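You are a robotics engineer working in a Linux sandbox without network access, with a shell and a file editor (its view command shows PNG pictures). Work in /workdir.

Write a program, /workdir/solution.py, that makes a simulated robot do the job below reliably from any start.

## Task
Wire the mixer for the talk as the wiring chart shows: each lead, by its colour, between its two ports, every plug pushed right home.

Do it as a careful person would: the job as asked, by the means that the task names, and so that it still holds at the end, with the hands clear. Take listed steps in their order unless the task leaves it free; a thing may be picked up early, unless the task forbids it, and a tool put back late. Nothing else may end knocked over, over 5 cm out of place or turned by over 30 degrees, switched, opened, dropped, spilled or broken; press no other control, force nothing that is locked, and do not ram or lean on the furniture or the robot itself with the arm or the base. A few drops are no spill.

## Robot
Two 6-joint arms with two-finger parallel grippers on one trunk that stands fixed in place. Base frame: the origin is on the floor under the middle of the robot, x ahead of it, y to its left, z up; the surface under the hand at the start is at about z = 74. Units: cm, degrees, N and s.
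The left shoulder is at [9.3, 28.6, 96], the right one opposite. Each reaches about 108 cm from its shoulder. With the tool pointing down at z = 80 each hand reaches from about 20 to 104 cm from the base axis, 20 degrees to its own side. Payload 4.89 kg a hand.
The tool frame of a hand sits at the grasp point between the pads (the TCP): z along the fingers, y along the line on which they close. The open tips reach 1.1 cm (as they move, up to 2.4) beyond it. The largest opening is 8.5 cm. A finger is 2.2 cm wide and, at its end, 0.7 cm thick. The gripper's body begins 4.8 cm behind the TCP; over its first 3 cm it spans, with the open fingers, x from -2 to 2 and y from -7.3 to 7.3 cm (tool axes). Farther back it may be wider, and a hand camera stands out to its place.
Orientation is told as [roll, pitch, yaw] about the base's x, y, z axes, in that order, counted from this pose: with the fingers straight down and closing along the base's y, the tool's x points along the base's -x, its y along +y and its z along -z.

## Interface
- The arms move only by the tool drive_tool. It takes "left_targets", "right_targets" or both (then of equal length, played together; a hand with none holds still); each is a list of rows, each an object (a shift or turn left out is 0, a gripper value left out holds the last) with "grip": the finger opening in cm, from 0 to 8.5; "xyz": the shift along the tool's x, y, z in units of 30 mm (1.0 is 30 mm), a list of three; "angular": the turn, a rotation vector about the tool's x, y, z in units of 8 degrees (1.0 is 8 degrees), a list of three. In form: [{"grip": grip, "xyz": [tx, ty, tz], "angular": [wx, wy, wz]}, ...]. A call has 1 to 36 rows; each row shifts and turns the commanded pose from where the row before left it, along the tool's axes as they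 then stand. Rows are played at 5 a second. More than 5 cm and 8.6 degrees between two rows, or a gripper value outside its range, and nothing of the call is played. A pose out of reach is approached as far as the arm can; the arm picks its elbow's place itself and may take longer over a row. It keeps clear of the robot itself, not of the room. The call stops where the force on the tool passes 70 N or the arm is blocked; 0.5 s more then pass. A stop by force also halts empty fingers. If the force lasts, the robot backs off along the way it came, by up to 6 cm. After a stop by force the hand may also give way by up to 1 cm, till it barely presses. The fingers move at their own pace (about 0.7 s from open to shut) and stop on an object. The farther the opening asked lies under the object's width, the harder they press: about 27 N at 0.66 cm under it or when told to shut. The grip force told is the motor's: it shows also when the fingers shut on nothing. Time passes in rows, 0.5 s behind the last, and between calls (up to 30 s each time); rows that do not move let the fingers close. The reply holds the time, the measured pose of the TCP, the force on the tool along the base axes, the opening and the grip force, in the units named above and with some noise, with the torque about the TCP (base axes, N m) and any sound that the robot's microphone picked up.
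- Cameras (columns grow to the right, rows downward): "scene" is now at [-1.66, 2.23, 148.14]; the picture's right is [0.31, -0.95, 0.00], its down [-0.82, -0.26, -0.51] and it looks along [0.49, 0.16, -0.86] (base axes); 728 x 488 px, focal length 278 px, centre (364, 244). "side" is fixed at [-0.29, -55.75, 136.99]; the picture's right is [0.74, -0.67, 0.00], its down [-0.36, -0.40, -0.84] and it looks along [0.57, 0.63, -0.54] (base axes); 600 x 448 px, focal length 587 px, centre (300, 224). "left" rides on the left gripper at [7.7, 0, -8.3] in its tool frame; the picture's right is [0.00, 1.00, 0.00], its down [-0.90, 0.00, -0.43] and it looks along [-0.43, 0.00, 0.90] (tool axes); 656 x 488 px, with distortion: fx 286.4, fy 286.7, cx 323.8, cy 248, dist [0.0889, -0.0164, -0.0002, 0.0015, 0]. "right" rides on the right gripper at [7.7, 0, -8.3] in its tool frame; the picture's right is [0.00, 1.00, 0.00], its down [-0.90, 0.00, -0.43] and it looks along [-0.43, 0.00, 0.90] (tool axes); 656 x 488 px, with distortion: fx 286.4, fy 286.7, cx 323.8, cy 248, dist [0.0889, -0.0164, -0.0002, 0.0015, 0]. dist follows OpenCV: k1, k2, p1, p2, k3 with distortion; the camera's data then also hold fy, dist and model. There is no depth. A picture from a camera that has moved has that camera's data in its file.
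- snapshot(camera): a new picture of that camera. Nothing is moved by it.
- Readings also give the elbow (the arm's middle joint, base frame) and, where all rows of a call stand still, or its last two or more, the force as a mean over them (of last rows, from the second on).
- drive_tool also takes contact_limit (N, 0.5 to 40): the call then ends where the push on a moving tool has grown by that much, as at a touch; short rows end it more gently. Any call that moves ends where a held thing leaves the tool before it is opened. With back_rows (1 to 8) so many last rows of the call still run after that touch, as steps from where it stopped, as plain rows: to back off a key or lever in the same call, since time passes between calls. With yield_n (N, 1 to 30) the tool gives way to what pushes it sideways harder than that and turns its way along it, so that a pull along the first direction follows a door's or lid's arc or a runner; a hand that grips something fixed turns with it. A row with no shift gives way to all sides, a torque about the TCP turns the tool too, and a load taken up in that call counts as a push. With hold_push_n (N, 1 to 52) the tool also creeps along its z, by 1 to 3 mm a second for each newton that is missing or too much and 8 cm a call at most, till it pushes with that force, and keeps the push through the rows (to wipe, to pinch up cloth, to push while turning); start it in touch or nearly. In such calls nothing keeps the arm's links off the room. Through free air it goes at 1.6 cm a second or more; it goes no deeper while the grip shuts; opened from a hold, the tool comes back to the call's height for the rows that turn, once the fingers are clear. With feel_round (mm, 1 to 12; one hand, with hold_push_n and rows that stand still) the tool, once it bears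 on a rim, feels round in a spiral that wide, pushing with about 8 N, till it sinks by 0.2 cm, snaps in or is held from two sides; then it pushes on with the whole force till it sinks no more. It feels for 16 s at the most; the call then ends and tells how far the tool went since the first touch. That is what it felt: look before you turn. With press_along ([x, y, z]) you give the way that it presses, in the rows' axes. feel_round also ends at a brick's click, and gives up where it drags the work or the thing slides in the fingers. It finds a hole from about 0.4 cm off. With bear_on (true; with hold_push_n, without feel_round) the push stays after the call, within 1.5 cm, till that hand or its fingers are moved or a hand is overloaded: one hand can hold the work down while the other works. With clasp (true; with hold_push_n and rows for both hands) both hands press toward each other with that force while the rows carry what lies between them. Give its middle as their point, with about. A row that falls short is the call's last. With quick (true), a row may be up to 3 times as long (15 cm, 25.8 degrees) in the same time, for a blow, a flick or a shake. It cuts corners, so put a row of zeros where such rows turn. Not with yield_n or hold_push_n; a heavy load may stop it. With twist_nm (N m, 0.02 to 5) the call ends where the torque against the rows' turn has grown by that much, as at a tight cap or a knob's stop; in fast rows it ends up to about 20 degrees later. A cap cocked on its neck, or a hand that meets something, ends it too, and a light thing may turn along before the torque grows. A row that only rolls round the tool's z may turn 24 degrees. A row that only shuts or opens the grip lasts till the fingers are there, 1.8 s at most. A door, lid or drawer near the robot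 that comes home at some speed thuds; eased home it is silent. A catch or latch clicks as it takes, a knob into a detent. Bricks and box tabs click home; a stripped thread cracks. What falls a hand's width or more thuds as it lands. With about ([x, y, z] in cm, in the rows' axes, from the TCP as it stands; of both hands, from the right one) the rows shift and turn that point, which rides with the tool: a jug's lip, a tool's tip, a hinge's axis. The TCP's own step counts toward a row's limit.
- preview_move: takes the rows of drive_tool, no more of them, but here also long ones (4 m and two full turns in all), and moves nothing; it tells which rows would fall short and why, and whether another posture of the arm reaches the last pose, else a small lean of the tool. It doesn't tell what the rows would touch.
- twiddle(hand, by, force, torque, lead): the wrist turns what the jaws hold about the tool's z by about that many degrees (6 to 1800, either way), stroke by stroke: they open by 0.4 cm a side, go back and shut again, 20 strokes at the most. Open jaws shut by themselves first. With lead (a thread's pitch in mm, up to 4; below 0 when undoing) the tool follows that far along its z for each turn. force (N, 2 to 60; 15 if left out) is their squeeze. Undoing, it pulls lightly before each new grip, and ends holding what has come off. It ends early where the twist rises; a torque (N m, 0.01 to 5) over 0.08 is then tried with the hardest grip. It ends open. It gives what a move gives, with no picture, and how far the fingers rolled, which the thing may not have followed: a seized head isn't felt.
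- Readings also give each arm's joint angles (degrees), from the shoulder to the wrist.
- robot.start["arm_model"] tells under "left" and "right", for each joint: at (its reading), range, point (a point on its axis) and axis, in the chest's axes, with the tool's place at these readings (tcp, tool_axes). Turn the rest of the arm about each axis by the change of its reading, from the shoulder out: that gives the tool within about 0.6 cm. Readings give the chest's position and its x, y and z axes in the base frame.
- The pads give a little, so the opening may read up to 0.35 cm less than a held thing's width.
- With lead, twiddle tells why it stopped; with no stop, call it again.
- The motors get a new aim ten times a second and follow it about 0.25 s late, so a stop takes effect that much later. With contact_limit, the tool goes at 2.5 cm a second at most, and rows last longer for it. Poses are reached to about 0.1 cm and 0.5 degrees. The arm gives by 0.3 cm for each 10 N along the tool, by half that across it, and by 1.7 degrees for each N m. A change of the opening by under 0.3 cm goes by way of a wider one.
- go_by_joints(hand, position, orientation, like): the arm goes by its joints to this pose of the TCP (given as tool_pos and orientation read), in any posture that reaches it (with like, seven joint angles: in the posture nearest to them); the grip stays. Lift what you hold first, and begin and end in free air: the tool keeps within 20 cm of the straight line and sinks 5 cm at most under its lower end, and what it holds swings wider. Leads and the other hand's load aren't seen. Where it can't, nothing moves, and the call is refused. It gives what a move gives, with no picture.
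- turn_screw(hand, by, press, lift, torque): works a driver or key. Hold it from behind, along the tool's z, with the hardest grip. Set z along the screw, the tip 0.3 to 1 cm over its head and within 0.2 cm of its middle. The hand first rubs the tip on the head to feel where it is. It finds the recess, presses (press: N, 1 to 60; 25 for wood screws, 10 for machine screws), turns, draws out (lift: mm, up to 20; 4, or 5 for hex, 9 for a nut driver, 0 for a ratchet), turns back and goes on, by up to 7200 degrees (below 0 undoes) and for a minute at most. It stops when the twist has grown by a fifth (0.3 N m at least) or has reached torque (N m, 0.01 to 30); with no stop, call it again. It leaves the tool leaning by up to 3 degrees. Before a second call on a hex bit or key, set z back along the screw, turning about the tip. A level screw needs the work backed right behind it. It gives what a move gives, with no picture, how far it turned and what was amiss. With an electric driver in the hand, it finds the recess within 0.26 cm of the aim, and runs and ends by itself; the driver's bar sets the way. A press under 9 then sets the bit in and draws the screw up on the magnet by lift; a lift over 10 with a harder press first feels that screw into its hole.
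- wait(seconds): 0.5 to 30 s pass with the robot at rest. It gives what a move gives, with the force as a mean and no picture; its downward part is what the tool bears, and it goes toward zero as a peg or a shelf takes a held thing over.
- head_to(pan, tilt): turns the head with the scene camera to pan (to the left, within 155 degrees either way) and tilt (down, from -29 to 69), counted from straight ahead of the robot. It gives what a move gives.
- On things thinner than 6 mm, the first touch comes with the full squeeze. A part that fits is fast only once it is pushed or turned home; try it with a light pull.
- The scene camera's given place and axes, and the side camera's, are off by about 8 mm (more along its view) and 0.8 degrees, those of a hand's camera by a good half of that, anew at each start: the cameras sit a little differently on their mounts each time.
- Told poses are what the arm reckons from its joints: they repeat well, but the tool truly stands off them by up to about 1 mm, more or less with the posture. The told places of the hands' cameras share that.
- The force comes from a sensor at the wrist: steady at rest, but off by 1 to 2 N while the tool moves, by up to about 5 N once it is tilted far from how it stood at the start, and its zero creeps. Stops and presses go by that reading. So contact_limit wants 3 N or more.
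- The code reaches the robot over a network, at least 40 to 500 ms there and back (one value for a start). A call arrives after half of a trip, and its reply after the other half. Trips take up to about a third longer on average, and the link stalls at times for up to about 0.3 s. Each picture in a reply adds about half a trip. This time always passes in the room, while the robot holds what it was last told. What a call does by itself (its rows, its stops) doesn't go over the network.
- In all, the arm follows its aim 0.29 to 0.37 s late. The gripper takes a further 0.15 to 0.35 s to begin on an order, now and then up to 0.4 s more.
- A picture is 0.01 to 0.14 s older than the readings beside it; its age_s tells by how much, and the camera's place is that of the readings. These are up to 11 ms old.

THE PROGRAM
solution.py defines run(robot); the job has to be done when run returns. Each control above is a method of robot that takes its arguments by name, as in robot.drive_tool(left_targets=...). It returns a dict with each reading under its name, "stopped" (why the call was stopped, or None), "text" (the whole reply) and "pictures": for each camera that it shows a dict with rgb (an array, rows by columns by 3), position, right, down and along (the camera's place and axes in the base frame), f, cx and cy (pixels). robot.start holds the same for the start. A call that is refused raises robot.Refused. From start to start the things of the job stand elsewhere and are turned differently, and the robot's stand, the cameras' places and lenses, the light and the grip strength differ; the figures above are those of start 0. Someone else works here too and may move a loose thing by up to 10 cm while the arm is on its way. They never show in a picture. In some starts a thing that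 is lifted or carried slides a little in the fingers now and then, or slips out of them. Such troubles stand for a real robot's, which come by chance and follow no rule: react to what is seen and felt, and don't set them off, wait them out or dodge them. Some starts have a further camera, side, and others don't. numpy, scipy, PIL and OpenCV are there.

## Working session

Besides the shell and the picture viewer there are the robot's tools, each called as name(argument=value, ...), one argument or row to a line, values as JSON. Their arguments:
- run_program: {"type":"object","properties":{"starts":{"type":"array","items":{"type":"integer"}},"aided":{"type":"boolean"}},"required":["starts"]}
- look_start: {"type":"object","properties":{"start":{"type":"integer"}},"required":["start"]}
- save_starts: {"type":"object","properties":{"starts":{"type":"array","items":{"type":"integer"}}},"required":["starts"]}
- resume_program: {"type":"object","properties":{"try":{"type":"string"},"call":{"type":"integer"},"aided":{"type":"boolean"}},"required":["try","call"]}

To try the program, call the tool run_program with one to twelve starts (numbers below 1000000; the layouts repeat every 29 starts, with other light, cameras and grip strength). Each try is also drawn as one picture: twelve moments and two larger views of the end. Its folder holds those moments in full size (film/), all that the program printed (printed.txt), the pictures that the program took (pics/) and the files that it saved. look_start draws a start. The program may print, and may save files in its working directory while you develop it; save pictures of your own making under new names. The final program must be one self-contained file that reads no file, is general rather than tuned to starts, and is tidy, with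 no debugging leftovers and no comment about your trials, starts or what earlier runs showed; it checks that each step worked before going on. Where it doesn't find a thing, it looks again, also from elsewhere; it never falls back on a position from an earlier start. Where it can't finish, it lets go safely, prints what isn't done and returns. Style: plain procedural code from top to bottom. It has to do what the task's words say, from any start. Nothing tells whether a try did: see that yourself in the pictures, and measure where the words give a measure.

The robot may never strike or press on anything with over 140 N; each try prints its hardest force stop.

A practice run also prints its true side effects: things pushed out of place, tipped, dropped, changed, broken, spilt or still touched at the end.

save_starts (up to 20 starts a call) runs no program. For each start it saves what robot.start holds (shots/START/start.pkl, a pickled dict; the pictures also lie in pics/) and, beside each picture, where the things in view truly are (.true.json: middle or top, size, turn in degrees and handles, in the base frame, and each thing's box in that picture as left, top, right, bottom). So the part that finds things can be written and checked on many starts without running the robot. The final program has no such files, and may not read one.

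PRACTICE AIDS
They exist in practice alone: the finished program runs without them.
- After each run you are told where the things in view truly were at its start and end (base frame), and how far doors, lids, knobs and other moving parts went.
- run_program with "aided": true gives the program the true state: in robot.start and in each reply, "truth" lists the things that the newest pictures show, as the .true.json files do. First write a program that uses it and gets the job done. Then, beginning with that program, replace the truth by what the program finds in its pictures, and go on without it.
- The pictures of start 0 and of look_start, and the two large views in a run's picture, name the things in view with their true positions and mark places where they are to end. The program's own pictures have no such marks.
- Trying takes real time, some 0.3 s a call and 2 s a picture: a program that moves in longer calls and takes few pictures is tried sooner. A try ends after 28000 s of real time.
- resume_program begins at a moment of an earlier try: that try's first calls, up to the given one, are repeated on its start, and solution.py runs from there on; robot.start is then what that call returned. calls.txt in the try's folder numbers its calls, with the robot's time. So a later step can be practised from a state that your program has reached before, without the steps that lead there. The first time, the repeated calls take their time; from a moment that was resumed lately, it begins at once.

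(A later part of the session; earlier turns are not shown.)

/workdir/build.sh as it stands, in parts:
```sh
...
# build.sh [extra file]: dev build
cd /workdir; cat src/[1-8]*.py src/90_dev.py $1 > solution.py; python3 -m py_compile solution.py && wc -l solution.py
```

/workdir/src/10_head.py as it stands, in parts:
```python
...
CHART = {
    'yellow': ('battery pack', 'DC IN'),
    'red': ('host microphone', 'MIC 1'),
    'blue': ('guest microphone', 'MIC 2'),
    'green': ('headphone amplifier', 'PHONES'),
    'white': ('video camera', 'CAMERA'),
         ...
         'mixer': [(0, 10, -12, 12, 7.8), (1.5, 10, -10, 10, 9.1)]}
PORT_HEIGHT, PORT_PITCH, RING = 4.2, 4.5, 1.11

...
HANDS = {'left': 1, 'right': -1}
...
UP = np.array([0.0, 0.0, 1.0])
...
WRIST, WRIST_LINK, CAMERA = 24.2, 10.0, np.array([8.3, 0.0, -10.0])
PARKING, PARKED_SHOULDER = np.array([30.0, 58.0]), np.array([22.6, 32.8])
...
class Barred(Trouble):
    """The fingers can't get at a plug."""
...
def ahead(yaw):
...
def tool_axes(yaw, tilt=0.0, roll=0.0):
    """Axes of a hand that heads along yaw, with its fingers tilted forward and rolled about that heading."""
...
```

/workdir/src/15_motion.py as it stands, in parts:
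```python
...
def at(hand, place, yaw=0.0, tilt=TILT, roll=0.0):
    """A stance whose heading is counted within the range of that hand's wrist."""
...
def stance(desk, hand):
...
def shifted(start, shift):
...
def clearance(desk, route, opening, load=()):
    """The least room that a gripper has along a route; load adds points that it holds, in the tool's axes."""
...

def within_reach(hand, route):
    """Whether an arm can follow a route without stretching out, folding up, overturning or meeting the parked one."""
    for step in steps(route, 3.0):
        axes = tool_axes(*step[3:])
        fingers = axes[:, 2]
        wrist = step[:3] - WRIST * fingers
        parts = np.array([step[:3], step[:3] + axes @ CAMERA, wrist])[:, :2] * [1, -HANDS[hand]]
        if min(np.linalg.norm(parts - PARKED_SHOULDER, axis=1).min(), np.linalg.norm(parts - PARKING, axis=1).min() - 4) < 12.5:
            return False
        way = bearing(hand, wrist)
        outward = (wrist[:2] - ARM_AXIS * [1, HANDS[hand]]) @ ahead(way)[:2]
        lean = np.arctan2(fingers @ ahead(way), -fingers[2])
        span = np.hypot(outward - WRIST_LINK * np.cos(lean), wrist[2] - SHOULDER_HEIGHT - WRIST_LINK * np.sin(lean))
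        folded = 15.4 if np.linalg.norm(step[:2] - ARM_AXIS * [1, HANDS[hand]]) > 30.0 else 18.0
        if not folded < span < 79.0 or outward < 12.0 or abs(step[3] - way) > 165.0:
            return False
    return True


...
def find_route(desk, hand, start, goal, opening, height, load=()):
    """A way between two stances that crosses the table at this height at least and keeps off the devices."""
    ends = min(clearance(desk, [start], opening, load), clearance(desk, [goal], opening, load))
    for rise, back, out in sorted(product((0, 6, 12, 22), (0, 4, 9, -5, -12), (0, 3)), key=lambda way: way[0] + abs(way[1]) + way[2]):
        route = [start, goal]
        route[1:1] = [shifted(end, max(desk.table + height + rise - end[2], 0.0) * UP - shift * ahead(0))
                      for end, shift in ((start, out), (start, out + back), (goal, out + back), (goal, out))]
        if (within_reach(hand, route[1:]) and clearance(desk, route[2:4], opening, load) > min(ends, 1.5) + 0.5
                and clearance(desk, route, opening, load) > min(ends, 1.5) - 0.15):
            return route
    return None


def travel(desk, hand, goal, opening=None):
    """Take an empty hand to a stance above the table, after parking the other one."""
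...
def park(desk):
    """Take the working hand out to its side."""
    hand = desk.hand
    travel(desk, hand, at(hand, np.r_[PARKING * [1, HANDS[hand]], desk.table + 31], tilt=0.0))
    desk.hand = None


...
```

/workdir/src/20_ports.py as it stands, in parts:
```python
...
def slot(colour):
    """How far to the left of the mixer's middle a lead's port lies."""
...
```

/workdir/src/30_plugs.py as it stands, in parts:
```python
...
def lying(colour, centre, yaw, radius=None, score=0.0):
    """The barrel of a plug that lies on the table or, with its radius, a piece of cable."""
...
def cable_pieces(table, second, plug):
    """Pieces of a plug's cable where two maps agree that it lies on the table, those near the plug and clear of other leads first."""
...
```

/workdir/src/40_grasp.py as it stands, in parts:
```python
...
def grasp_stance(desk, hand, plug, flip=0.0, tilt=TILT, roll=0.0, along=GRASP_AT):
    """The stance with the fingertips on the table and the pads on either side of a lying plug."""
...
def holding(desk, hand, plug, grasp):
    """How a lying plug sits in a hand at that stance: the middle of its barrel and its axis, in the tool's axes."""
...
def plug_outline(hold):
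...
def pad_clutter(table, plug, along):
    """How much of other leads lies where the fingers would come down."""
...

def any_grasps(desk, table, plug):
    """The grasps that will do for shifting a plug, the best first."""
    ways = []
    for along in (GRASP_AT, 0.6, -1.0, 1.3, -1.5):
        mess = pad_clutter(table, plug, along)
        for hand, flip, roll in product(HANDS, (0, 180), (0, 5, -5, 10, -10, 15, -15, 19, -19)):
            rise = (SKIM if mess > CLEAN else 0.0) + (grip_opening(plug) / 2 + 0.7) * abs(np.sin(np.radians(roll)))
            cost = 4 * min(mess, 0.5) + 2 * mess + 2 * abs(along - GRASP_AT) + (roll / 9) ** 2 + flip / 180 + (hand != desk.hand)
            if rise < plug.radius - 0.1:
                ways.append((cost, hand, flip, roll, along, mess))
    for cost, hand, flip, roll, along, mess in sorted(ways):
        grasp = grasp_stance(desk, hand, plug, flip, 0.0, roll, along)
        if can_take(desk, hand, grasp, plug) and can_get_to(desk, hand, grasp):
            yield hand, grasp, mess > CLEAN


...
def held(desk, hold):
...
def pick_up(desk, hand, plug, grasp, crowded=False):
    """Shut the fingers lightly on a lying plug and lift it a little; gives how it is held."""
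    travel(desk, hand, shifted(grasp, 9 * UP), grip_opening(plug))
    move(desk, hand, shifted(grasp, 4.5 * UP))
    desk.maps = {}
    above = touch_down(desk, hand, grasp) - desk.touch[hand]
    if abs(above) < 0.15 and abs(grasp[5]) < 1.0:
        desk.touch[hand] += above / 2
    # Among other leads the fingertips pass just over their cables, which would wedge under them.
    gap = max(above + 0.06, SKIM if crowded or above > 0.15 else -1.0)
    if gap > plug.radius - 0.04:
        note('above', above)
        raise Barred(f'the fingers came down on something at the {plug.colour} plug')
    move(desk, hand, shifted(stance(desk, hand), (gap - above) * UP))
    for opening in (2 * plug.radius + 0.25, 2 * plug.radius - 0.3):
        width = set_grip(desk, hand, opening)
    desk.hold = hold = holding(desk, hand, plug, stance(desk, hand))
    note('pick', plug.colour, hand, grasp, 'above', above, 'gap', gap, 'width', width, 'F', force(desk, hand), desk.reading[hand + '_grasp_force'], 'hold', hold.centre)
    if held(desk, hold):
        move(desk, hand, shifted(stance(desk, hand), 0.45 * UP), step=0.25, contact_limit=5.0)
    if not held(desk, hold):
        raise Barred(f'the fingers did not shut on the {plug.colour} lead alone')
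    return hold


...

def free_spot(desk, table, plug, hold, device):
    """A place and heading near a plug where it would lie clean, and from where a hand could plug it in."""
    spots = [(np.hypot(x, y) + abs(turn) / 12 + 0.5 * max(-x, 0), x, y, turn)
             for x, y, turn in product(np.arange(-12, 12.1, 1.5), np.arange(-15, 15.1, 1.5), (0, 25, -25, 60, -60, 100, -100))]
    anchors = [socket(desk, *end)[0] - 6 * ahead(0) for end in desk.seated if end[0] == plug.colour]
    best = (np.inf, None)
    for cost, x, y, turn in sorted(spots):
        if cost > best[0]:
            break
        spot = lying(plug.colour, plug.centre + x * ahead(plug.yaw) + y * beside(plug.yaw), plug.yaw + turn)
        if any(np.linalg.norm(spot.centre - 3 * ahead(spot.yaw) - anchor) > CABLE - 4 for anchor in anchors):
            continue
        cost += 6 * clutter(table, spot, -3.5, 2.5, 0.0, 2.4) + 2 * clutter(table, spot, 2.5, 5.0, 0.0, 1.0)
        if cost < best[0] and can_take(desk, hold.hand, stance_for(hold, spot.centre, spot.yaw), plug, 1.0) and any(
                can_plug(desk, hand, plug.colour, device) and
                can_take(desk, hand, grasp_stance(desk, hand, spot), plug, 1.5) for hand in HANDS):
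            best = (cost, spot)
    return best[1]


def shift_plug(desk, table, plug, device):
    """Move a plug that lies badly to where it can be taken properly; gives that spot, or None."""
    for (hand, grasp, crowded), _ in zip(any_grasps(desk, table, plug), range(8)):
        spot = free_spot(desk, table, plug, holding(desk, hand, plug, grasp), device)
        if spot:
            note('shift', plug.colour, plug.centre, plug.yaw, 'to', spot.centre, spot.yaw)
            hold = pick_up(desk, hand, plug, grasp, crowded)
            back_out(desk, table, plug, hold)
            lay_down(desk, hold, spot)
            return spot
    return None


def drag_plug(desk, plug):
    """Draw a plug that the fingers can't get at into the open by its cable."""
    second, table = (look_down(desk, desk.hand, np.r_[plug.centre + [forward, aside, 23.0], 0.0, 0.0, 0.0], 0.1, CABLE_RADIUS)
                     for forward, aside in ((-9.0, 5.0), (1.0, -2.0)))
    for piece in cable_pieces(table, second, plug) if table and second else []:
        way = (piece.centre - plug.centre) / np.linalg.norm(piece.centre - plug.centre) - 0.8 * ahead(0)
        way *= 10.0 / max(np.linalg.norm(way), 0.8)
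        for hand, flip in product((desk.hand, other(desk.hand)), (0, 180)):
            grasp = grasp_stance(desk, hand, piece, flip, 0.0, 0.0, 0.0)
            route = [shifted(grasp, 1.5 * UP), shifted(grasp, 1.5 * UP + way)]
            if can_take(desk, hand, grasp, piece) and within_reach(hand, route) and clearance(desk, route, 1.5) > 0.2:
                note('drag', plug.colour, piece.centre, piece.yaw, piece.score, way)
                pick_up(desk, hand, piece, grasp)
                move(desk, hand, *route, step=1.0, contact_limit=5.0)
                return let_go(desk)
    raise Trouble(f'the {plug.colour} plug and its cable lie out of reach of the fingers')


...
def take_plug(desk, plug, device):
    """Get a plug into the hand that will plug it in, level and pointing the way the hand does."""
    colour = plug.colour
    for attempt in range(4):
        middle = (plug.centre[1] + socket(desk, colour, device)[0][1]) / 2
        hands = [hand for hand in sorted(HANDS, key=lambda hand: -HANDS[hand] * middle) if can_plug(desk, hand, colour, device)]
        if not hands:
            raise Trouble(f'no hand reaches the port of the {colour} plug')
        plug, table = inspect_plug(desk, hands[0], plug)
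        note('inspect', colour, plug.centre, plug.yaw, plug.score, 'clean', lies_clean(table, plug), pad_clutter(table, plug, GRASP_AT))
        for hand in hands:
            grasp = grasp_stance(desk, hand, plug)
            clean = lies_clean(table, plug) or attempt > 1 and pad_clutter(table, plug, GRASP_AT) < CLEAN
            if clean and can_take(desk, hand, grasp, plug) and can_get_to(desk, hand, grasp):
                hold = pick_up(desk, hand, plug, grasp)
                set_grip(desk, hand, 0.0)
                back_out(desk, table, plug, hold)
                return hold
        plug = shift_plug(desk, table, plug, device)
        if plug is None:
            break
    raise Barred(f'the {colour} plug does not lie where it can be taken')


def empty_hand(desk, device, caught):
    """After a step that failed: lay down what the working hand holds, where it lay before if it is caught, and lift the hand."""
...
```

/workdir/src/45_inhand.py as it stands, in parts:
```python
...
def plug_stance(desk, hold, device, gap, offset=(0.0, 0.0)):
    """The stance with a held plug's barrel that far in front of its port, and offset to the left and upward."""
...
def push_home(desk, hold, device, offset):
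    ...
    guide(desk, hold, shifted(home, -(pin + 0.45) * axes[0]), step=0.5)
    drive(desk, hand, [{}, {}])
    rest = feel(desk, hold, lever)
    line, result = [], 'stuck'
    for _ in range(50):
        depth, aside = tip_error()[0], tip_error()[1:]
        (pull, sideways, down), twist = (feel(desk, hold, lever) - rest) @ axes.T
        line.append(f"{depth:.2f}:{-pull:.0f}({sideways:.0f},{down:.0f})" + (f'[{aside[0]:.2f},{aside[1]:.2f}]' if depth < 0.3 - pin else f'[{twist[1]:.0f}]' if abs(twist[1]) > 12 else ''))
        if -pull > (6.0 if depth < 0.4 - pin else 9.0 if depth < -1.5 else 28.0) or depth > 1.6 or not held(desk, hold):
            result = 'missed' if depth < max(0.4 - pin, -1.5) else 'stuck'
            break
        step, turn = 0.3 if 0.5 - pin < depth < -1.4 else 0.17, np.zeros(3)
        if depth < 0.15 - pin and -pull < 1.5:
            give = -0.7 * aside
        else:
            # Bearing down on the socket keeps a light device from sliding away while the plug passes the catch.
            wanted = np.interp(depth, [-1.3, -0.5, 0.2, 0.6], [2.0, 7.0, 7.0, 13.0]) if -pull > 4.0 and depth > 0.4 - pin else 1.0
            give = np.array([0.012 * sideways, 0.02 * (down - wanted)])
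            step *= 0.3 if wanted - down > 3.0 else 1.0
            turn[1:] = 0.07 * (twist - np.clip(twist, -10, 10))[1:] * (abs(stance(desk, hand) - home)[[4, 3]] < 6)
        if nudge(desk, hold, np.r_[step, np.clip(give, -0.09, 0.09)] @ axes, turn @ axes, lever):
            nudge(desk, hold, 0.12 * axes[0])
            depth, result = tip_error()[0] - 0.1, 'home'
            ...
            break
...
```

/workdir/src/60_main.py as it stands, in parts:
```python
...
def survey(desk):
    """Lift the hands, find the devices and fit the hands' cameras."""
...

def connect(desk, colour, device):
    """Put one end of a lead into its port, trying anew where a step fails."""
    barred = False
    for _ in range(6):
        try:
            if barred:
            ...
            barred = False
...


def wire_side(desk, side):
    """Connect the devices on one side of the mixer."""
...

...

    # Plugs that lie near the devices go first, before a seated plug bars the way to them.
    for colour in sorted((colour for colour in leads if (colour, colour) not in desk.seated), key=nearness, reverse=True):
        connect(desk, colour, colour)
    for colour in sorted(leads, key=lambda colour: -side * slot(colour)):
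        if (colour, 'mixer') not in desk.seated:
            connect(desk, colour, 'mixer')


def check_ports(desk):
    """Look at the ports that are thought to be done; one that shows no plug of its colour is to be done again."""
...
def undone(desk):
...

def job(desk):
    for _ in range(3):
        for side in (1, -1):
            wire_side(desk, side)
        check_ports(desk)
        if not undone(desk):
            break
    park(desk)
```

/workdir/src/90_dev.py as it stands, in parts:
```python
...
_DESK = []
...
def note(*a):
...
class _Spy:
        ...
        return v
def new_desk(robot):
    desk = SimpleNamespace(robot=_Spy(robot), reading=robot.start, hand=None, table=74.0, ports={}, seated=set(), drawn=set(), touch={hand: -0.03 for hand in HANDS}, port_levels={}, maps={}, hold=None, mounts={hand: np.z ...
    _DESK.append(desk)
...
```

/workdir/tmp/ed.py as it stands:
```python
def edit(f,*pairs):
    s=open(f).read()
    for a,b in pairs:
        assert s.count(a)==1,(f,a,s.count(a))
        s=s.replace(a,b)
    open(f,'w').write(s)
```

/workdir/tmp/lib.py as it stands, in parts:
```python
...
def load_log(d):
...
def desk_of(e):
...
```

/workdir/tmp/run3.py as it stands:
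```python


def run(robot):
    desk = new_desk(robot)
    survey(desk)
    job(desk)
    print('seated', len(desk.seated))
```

View /workdir/tmp/a.png

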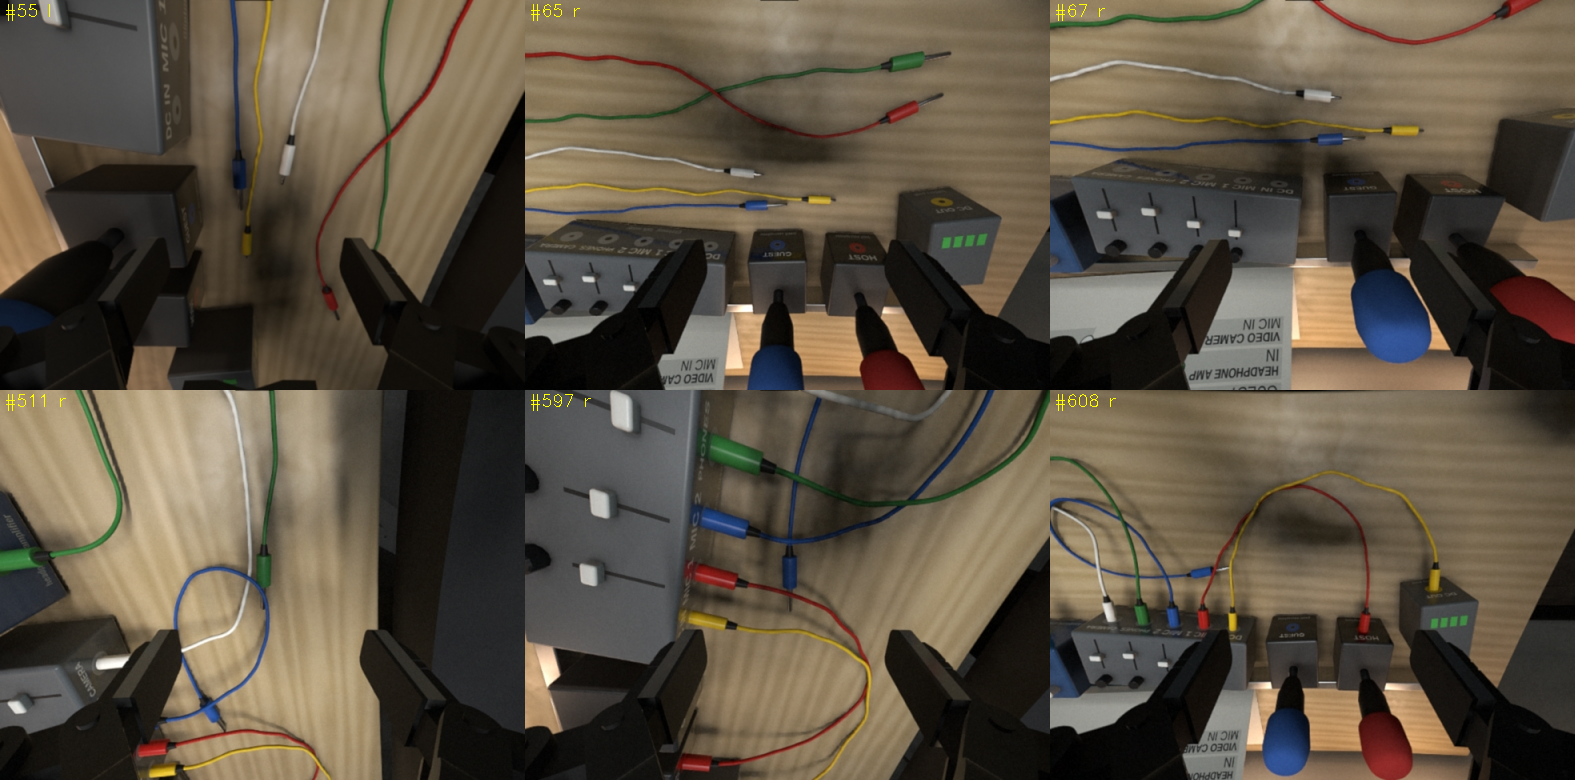

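```bash
cd /workdir && ls runs/019_start101; grep -n "^#65[1-3] " runs/019_start101/replies.txt | cut -c1-420; grep "^#54[2-5] " runs/019_start102/replies.txt | cut -c1-520; cat > tmp/t1.py <<'E'
exec(open('tmp/lib.py').read())
L=load_log('runs/019_start102'); e=L[-1]; desk=desk_of(e); h='right'
s=stance(desk,h); print(e['n'],s, within_reach(h,[s]))
axes=tool_axes(*s[3:]); wrist=s[:3]-WRIST*axes[:,2]
parts=np.array([s[:3], s[:3]+axes@CAMERA, wrist])[:,:2]*[1,-HANDS[h]]
print(np.linalg.norm(parts-PARKED_SHOULDER,axis=1))
L=load_log('runs/019_start101'); e=[e for e in L if e['n']<=650][-1]; desk=desk_of(e); h='left'
plug=lying('green',np.array([49.32,28.17,74.65]),42.)
g=grasp_stance(desk,h,plug); hold=holding(desk,h,plug,g); s=shifted(g,0.5*UP)
goal=plug_stance(desk,hold,'mixer',4.85,(2.25,11.))
print(s,goal,within_reach(h,[goal]),clearance(desk,[s],1.4,plug_outline(hold)),clearance(desk,[goal],1.4,plug_outline(hold)))
for up in range(0,24,2): print(up,[round(float(clearance(desk,[shifted(s,[-b,0,up])],1.4,plug_outline(hold))),2) for b in (0,3,6)], within_reach(h,[shifted(s,[0,0,up])]))
print({k:(v.centre.round(1),v.yaw) for k,v in desk.ports.items()})
for e in L[::6]:
    print(e['n'],[ (t['name'],np.round(t['centre'],1).tolist(),t.get('yaw',t.get('turn'))) for t in e['truth'] if 'battery' in t['name']])
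E
python3 tmp/t1.py
```

```text
calls.txt
film
film.png
log.pkl
notes.txt
pics
printed.txt
replies.txt
solution.py
567:#651 drive_tool {'left_targets': 2} clock: 1411.1 | left_tool_pos: [48.8, 27.69, 76.7] | left_orientation: [-0.1, -14.9, 41.8] | left_ft_force: [-0.3, -0.8, -0.1] | left_mean force: [-0.19, -0.73, -0.04] | left_wrist_torque: [0.08, -0.04, 0.06] | left_gripper_width: 1.4 | left_grasp_force: 10.1 | left_joint angles: [7.3, 23.1, 0.0, 136.5, 169.5, 101.1, 48.2] | left_elbow: [22.4, 39.17, 135.1] | right_tool_pos: [3
568:#652 drive_tool {'left_targets': 2, 'contact_limit': 5.0} clock: 1412.5 | left_tool_pos: [48.8, 27.68, 77.1] | left_orientation: [-0.1, -14.9, 41.8] | left_ft_force: [0.3, -0.8, 0.0] | left_wrist_torque: [0.07, 0.05, 0.06] | left_gripper_width: 1.4 | left_grasp_force: 10.0 | left_joint angles: [7.3, 22.3, 0.0, 136.4, 168.7, 101.1, 48.2] | left_elbow: [21.9, 39.2, 135.3] | right_tool_pos: [30.1, -58.09, 104.77] | 
569:#653 drive_tool {'left_targets': 2} clock: 1414.1 | left_tool_pos: [48.8, 27.68, 77.1] | left_orientation: [-0.1, -14.9, 41.8] | left_ft_force: [0.2, -0.7, 0.1] | left_mean force: [0.27, -0.86, -0.12] | left_wrist_torque: [0.06, 0.04, 0.06] | left_gripper_width: 1.4 | left_grasp_force: 21.9 | left_joint angles: [7.3, 22.3, 0.0, 136.4, 168.7, 101.1, 48.2] | left_elbow: [21.9, 39.2, 135.3] | right_tool_pos: [30.11,
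#542 drive_tool {'right_targets': 15} clock: 969.2 | left_tool_pos: [29.86, 57.98, 104.76] | left_orientation: [-0.2, -0.1, 0.4] | left_ft_force: [-1.1, -0.7, 0.0] | left_wrist_torque: [0.13, -0.14, -0.01] | left_gripper_width: 8.53 | left_grasp_force: 0.1 | left_joint angles: [-61.9, -34.0, 0.0, 127.3, 93.2, 89.8, -61.5] | left_elbow: [-4.61, 20.69, 131.29] | right_tool_pos: [36.27, -18.17, 102.04] | right_orientation: [0.4, -0.2, -0.3] | right_ft_force: [-0.6, -1.1, -0.7] | right_wrist_torque: [0.14, -0.07, -0.02
#544 drive_tool {'right_targets': 10} clock: 972.5 | left_tool_pos: [29.85, 57.99, 104.76] | left_orientation: [-0.2, -0.1, 0.4] | left_ft_force: [-1.3, -0.9, 0.0] | left_wrist_torque: [0.14, -0.17, -0.02] | left_gripper_width: 8.53 | left_grasp_force: 0.1 | left_joint angles: [-61.9, -34.0, 0.0, 127.3, 93.2, 89.8, -61.5] | left_elbow: [-4.61, 20.69, 131.2] | right_tool_pos: [41.13, 25.78, 101.9] | right_orientation: [-0.6, -0.2, 0.1] | right_ft_force: [-0.4, -1.7, -0.3] | right_wrist_torque: [0.25, -0.07, -0.01] |
545 [ 4.11300000e+01  2.57800000e+01  1.01900000e+02  9.79055326e-02
  2.00010967e-01 -5.99996344e-01] False
[19.81517853 12.32720847 19.64713569]
[48.7847578  27.68806576 77.19600635 42.         15.          0.        ] [48.828399    0.68144596 91.33600635  0.31301954 15.          0.        ] True 1.8587873870150928 7.022441054779003
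0 [1.86, 2.77, 5.06] True
2 [0.5, 1.58, 4.52] True
4 [0.5, 1.58, 4.52] True
6 [2.33, 2.77, 5.06] True
8 [3.03, 4.57, 6.23] True
10 [4.34, 6.49, 7.75] True
12 [4.7, 7.65, 9.45] True
14 [4.99, 7.99, 10.99] True
16 [4.99, 7.99, 10.99] True
18 [4.99, 7.99, 10.99] True
20 [4.99, 7.99, 10.99] True
22 [5.38, 8.24, 11.17] True
{'mixer': (array([56. ,  3. , 78.3]), np.float64(0.3130195421654127)), 'yellow': (array([51.4, 44.2, 78.3]), np.float64(-14.98887839367951)), 'red': (array([55.5, 32.4, 78.3]), np.float64(-0.31245432072559787)), 'blue': (array([55.4, 22. , 78.3]), np.float64(0.7383946454813692)), 'green': (array([ 53.1, -16.1,  78.3]), np.float64(-2.837981026023403)), 'white': (array([ 55.1, -31.6,  78.3]), np.float64(-6.857022315613001))}
6 []
19 []
32 []
44 []
79 []
126 [('battery pack', [56.2, 42.9, 78.4], -105.0)]
191 []
259 []
309 []
364 []
440 []
505 []
549 []
602 []
654 []
712 []
```

```bash
cd /workdir && grep -h "yellow \(yellow\|mixer\) (" runs/019_start105/notes.txt runs/019_start102/notes.txt | cut -c1-330; echo; grep -h "white \(white\|mixer\) (.* missed" runs/01[79]_*/notes.txt | cut -c1-300; echo; grep -h "\(red\|blue\|green\) \(red\|blue\|green\|mixer\) (.* \(missed\|stuck\)" runs/01[79]_*/notes.txt | cut -c1-300 | head -20; grep -h " home " runs/01[79]_*/notes.txt | wc -l
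```

```text
[288s #145] yellow yellow (0.0, 0.0) home -1.43:-0(0,0)[-0.04,0.04] -1.28:-0(-0,0)[-0.02,-0.05] -1.08:1(0,0)[-0.00,0.03] -0.93:0(-1,-0)[0.01,0.02] -0.82:2(-0,1)[0.01,0.01] -0.72:3(-1,1)[-0.02,-0.02] -0.57:6(2,1) -0.54:7(-0,3) -0.52:8(-0,6) -0.47:10(1,5) -0.35:12(1,5) -0.05 SNAP 11 turned [-0.06, -0.43, -0.1]
[444s #227] yellow mixer (0.0, 0.0) missed -1.45:-0(0,0)[-0.01,0.00] -1.25:-0(-0,-0)[-0.01,0.00] -1.08:-0(-0,-0)[0.01,-0.01] -0.97:1(2,1)[0.05,-0.03] -0.83:3(3,1)[0.06,-0.04] -0.72:4(3,1)[0.06,-0.01] -0.62:6(2,1) turned [0.04, -0.2, -0.0]
[454s #236] yellow mixer (0.0, 0.22) missed -1.43:-0(0,0)[-0.01,0.02] -1.34:0(-0,0)[0.01,-0.01] -1.10:0(-0,-1)[0.01,0.00] -0.96:0(-0,-0)[0.02,0.01] -0.83:3(-0,-1)[0.05,-0.09] -0.75:3(-0,-1)[0.06,-0.14] -0.62:6(2,1) turned [0.17, -0.7, 0.1]
[461s #243] yellow mixer (0.0, -0.22) missed -1.48:-0(0,0)[0.01,0.05] -1.29:0(-0,-1)[0.02,-0.07] -1.09:0(0,-1)[0.00,0.04] -0.92:1(-1,-0)[0.04,0.03] -0.88:6(-0,2)[0.03,0.02] turned [0.02, 0.0, -0.1]
[482s #260] yellow mixer (0.2, 0.1) home -1.44:-0(0,0)[0.05,-0.04] -1.22:-0(0,0)[-0.04,0.06] -1.07:-0(0,-0)[-0.04,-0.05] -0.97:1(-3,-1)[-0.12,-0.02] -0.92:3(-5,-0)[-0.11,-0.03] -0.72:3(-3,-0)[-0.13,-0.03] -0.64:5(-3,1) -0.53:9(-3,1) -0.50:10(1,3) -0.44:11(1,4) -0.19:9(-1,4) -0.11 SNAP 13 turned [-0.28, -0.16, -0.1]
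[259s #134] yellow yellow (0.0, 0.0) missed -1.44:-0(0,0)[-0.02,-0.01] -1.21:0(0,-0)[0.02,-0.04] -1.11:0(0,-0)[-0.00,0.08] -0.94:2(1,2)[0.01,0.09] -0.81:4(2,3)[0.00,0.09] -0.76:6(-0,2)[0.02,0.08] -0.62:7(0,1) turned [-0.04, -0.4, -0.19]
[268s #143] yellow yellow (0.0, 0.22) missed -1.45:-0(0,0)[0.01,-0.01] -1.34:0(1,-0)[-0.04,-0.03] -1.12:1(0,0)[0.05,-0.05] -1.01:1(0,0)[-0.01,0.08] -0.87:3(1,1)[-0.02,-0.04] -0.77:5(-1,1)[-0.03,-0.03] -0.65:7(-0,2) turned [-0.01, -0.3, 0.29]
[274s #150] yellow yellow (0.0, -0.22) missed -1.57:-0(0,0)[0.05,0.03] -1.36:-0(0,-0)[-0.02,-0.01] -1.17:0(-0,0)[0.02,0.02] -1.00:1(0,0)[0.00,-0.02] -0.97:6(1,0)[-0.00,-0.01] turned [0.11, -0.4, -0.0]
[288s #161] yellow yellow (0.2, 0.1) missed -1.46:-0(0,0)[0.03,-0.09] -1.27:-0(0,0)[-0.01,-0.03] -1.09:-0(-0,-0)[0.04,0.03] -0.96:0(-1,-0)[-0.01,0.06] -0.85:4(-3,2)[-0.07,-0.01] -0.79:5(-2,1)[-0.07,0.03] -0.68:8(-0,2) turned [-0.04, -0.53, -0.19]
[295s #168] yellow yellow (-0.2, 0.1) missed -1.50:-0(0,0)[-0.08,0.04] -1.25:0(-0,0)[-0.02,-0.05] -1.14:0(-1,0)[0.03,0.03] -1.02:4(1,0)[0.04,0.04] -1.02:6(1,1)[0.04,0.03] turned [0.09, 0.17, 0.29]
[303s #176] yellow yellow (0.2, -0.12) missed -1.44:-0(0,0)[0.05,-0.04] -1.30:-0(-0,-0)[-0.01,-0.02] -1.18:-0(0,-0)[-0.02,0.06] -1.04:1(-0,-0)[0.03,-0.02] -0.96:5(0,1)[-0.04,0.02] -0.92:9(-0,3)[-0.06,0.05] turned [-0.04, -0.53, -0.19]
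[315s #185] yellow yellow (-0.2, -0.12) missed -1.46:-0(0,0)[0.00,-0.07] -1.27:-0(0,0)[-0.05,0.02] -1.09:1(-0,0)[0.01,0.00] -0.99:3(2,1)[0.09,0.05] -0.96:6(2,3)[0.12,0.03] turned [0.11, -0.2, -0.0]
[322s #192] yellow yellow (0.0, 0.44) missed -1.49:-0(0,0)[0.10,0.06] -1.26:0(-0,-0)[0.06,0.03] -1.10:1(-0,-0)[-0.00,-0.05] -1.09:3(0,-1)[-0.02,-0.01] -1.07:10(-0,1)[-0.02,-0.04] turned [0.51, -0.5, 0.39]
[329s #199] yellow yellow (0.0, -0.44) missed -1.48:-0(0,0)[-0.04,-0.02] -1.29:-0(0,-0)[0.03,-0.05] -1.11:0(-0,0)[-0.00,0.02] -1.08:3(1,-1)[-0.01,0.02] -1.06:10(0,2)[-0.01,0.01] turned [-0.11, -0.6, -0.1]
[401s #238] yellow yellow (0.0, 0.0) home -1.38:-0(0,0)[0.00,-0.01] -1.21:0(-0,-0)[-0.02,-0.04] -1.02:-0(-0,-0)[0.01,0.05] -0.91:-0(-0,0)[0.00,0.04] -0.75:2(-1,2)[0.02,0.01] -0.61:4(1,1) -0.54:5(-1,1) -0.50:7(1,3) -0.44:8(-1,5) -0.38:9(-1,6) -0.30:12(-0,6) 0.01 SNAP 10 turned [0.08, -0.3, -0.19]
[676s #386] yellow mixer (0.0, 0.0) home -1.43:-0(0,0)[0.05,0.06] -1.23:-0(-0,-1)[0.04,-0.04] -1.02:-0(-0,0)[0.02,-0.07] -0.92:-0(-0,-0)[-0.09,0.03] -0.76:2(2,-2)[0.04,-0.03] -0.71:3(1,-1)[0.04,-0.03] -0.62:5(1,2) -0.49:7(1,2) -0.47:8(-1,2) -0.45:8(1,5) -0.36:12(-1,7) -0.05 SNAP 9 turned [-0.12, -0.2, -0.29]


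[776s #422] green green (0.0, 0.0) missed -3.48:-0(0,0)[0.05,-0.04] -3.28:2(0,-0)[-0.10,-0.05] -3.11:2(0,-0)[-0.05,-0.02] -2.91:1(0,-0)[-0.06,0.07] -2.79:1(0,0)[0.03,-0.04] -2.65:4(1,3)[-18] -2.45:2(1,3)[-14] -2.14:2(-1,3)[-19] -1.96:4(-0,0)[-26] -1.84:10(-1,4) turned [-0.4, 4.4, -0.09]
136
```

```bash
cd /workdir && cat > tmp/e1.py <<'E'
exec(open('tmp/ed.py').read())
edit('src/15_motion.py',
('''def within_reach(hand, route):''','''def within_reach(hand, route, slack=0.0):'''),
('''np.linalg.norm(parts - PARKING, axis=1).min() - 4) < 12.5:''','''np.linalg.norm(parts - PARKING, axis=1).min() - 4) < 12.5 - slack:'''),
('''        if not folded < span < 79.0 or outward < 12.0 or abs(step[3] - way) > 165.0:''',
 '''        if not folded - slack / 2 < span < 79.0 + slack or outward < 12.0 - slack or abs(step[3] - way) > 165.0 + 3 * slack:'''),
('''    for rise, back, out in sorted(product((0, 6, 12, 22), (0, 4, 9, -5, -12), (0, 3)), key=lambda way: way[0] + abs(way[1]) + way[2]):
        route = [start, goal]
        route[1:1] = [shifted(end, max(desk.table + height + rise - end[2], 0.0) * UP - shift * ahead(0))
                      for end, shift in ((start, out), (start, out + back), (goal, out + back), (goal, out))]
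        if (within_reach(hand, route[1:]) and clearance(desk, route[2:4], opening, load) > min(ends, 1.5) + 0.5
                and clearance(desk, route, opening, load) > min(ends, 1.5) - 0.15):
            return route
    return None
''','''    ways = sorted(product((0, 6, 12, 22), (0, 4, 9, -5, -12), (0, 3, 6)), key=lambda way: way[0] + abs(way[1]) + way[2])
    for room, (rise, back, out) in product((min(ends, 1.5), min(ends, 0.5)), ways):
        route = [start, goal]
        route[1:1] = [shifted(end, max(desk.table + height + rise - end[2], 0.0) * UP - shift * ahead(0))
                      for end, shift in ((start, out), (start, out + back), (goal, out + back), (goal, out))]
        if (within_reach(hand, route[1:], 0.6) and clearance(desk, route[2:4], opening, load) > room + 0.5
                and clearance(desk, route, opening, load) > room - 0.15):
            return route
    return None
'''))
edit('src/45_inhand.py',
('''        if -pull > (6.0 if depth < 0.4 - pin else 9.0 if depth < -1.5 else 28.0) or depth > 1.6 or not held(desk, hold):
            result = 'missed' if depth < max(0.4 - pin, -1.5) else 'stuck'
''','''        entering = depth < max(0.4 - pin, -1.5)
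        if -pull > (6.0 if depth < 0.22 - pin else 9.0 if entering else 28.0) or depth > 1.6 or not held(desk, hold):
            result = 'missed' if entering else 'stuck'
'''),
('''if -pull > 4.0 and depth > 0.4 - pin else 1.0''','''if -pull > 4.0 and depth > 0.25 - pin else 1.0'''))
edit('src/40_grasp.py',
('''def any_grasps(desk, table, plug):''','''def mishaps_near(desk, place, reach):
    """How often a grasp has failed near a place."""
    return sum(np.linalg.norm(place[:2] - spot[:2]) < reach for spot in desk.mishaps)


def any_grasps(desk, table, plug):'''),
('''        mess = pad_clutter(table, plug, along)
        for hand''','''        mess = pad_clutter(table, plug, along)
        failed = mishaps_near(desk, plug.centre + along * ahead(plug.yaw), 0.6)
        for hand'''),
('''                ways.append((cost, hand, flip, roll, along, mess))''','''                ways.append((cost + 8 * failed, hand, flip, roll, along, mess))'''),
('''    if gap > plug.radius - 0.04:
        note('above', above)
''','''    desk.mishaps.append(grasp)
    if gap > plug.radius + (0.25 if crowded else -0.04):
        note('above', above)
'''),
('''        raise Barred(f'the fingers did not shut on the {plug.colour} lead alone')
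''','''        raise Barred(f'the fingers did not shut on the {plug.colour} lead alone')
    desk.mishaps.pop()
'''),
('''    for piece in cable_pieces(table, second, plug) if table and second else []:
''','''    pieces = cable_pieces(table, second, plug) if table and second else []
    for piece in sorted(pieces, key=lambda piece: mishaps_near(desk, piece.centre, 3.0)):
'''))
edit('src/60_main.py',
('''def connect(desk, colour, device):
    """Put one end of a lead into its port, trying anew where a step fails."""
    barred = False
    for _ in range(6):''','''def connect(desk, colour, device, tries):
    """Put one end of a lead into its port, trying anew where a step fails."""
    barred = False
    for _ in range(tries):'''),
('''    for colour in sorted((colour for colour in leads if (colour, colour) not in desk.seated), key=nearness, reverse=True):
        connect(desk, colour, colour)
    for colour in sorted(leads, key=lambda colour: -side * slot(colour)):
        if (colour, 'mixer') not in desk.seated:
            connect(desk, colour, 'mixer')
''','''    first = sorted((colour for colour in leads if (colour, colour) not in desk.seated), key=nearness, reverse=True)
    work_through(desk, [(colour, colour) for colour in first])
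    work_through(desk, [(colour, 'mixer') for colour in sorted(leads, key=lambda colour: -side * slot(colour))])
'''),
('''def wire_side(desk, side):''','''def work_through(desk, ends):
    """Connect these ends in turn; one that fails waits for the others, which may clear its way."""
    for tries, end in product((2, 4), ends):
        if end not in desk.seated:
            connect(desk, *end, tries)


def wire_side(desk, side):'''))
edit('src/90_dev.py',("drawn=set(),","drawn=set(), mishaps=[],"))
E
python3 tmp/e1.py && ./build.sh tmp/run3.py; python3 tmp/show.py runs/019_start101 3 0.8 - 193 226 259 282 424 456;  bash tmp/nt.sh 019_start98 | grep -n "above 0.[5-9]\|TROUBLE" | head
```

```text
1325 solution.py
28:[400s #218] above 0.74
29:[400s #218] TROUBLE yellow mixer the fingers came down on something at the yellow plug
33:[428s #231] TROUBLE yellow mixer the fingers came down on something at the yellow plug
37:[455s #242] above 0.71
38:[455s #242] TROUBLE yellow mixer the fingers came down on something at the yellow plug
42:[483s #255] TROUBLE yellow mixer the fingers came down on something at the yellow plug
46:[509s #266] above 0.71
47:[509s #266] TROUBLE yellow mixer the fingers came down on something at the yellow plug
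51:[537s #279] TROUBLE yellow mixer the fingers came down on something at the yellow plug
```

View /workdir/tmp/a.png

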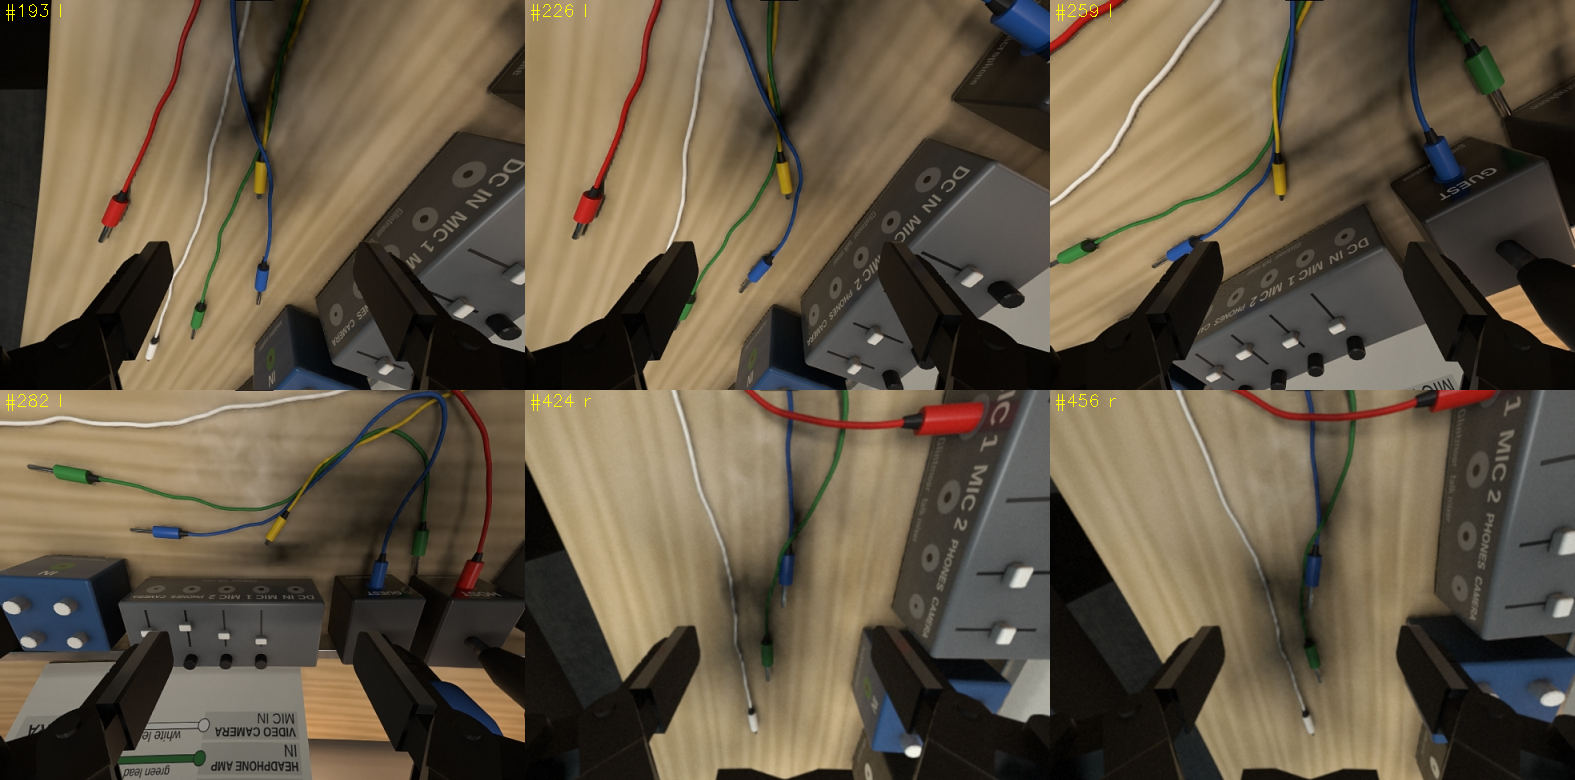

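```bash
cd /workdir && cat > tmp/e1.py <<'E'
exec(open('tmp/ed.py').read())
edit('src/40_grasp.py',
('''def free_spot(desk, table, plug, hold, device):
    """A place and heading near a plug where it would lie clean, and from where a hand could plug it in."""
    spots = [(np.hypot(x, y) + abs(turn)''','''def free_spot(desk, table, plug, hold, device, far=0.0):
    """A place and heading about that far from a plug where it would lie clean, and from where a hand could plug it in."""
    spots = [(abs(np.hypot(x, y) - far) + abs(turn)'''),
('''def shift_plug(desk, table, plug, device):''','''def shift_plug(desk, table, plug, device, far):'''),
('''holding(desk, hand, plug, grasp), device)
        if spot:''','''holding(desk, hand, plug, grasp), device, far)
        if spot:'''),
('''        plug = shift_plug(desk, table, plug, device)
        if plug is None:
            break
''','''        plug = attempt < 3 and shift_plug(desk, table, plug, device, 2.0 + 4.0 * attempt)
        if not plug:
            break
'''))
edit('src/60_main.py',
('''def job(desk):
    for _ in range(3):
        for side in (1, -1):
            wire_side(desk, side)
        check_ports(desk)
        if not undone(desk):
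            break
    park(desk)
''','''def wire_all(desk):
    """Connect both sides and check the ports, going over what is left a few times."""
    survey(desk)
    for _ in range(3):
        for side in HANDS.values():
            wire_side(desk, side)
        check_ports(desk)
        if not undone(desk):
            return


def run(robot):
    desk = SimpleNamespace(robot=robot, reading=robot.start, hand=None, hold=None, table=TABLE, ports={}, port_levels={},
                           seated=set(), drawn=set(), maps={}, mishaps=[],
                           mounts={hand: np.zeros(6) for hand in HANDS}, touch={hand: 0.0 for hand in HANDS})
    note_desk(desk)
    for step in (wire_all, park):
        try:
            step(desk)
        except (Trouble, robot.Refused) as trouble:
            print(trouble)
            empty_hand(desk, 'mixer', True)
    for colour, device in undone(desk):
        name, label = CHART[colour]
        print(f'Not done: the {colour} lead is not in ' + (f'{label} of the mixer.' if device == 'mixer' else f'the {name}.'))
    if not undone(desk):
        print('All five leads are wired as the chart shows.')
'''))
edit('src/15_motion.py',
('''    hand = desk.hand
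    travel(desk, hand, at(hand, np.r_[PARKING * [1, HANDS[hand]], desk.table + 31], tilt=0.0))
''','''    hand = desk.hand
    if hand:
        travel(desk, hand, at(hand, np.r_[PARKING * [1, HANDS[hand]], desk.table + 31], tilt=0.0))
'''))
edit('src/10_head.py',('''PORT_HEIGHT, PORT_PITCH, RING =''','''TABLE, PORT_HEIGHT, PORT_PITCH, RING = 74.0,'''),('74.0, 4.2','74.0, 4.2'))
s=open('src/90_dev.py').read()
s=s[:s.index('def new_desk')]+'''def note_desk(desk):
    desk.robot = _Spy(desk.robot); _DESK.append(desk)
def new_desk(robot):
    desk = SimpleNamespace(robot=robot, reading=robot.start, hand=None, table=74.0, ports={}, seated=set(), drawn=set(), mishaps=[], touch={hand: 0.0 for hand in HANDS}, port_levels={}, maps={}, hold=None, mounts={hand: np.zeros(6) for hand in HANDS})
    note_desk(desk)
    return desk
'''
open('src/90_dev.py','w').write(s)
E
python3 tmp/e1.py; grep -n "TABLE" src/10_head.py; ./build.sh
```

```text
35:TABLE, PORT_HEIGHT, PORT_PITCH, RING = 74.0, 4.2, 4.5, 1.11
1340 solution.py
```

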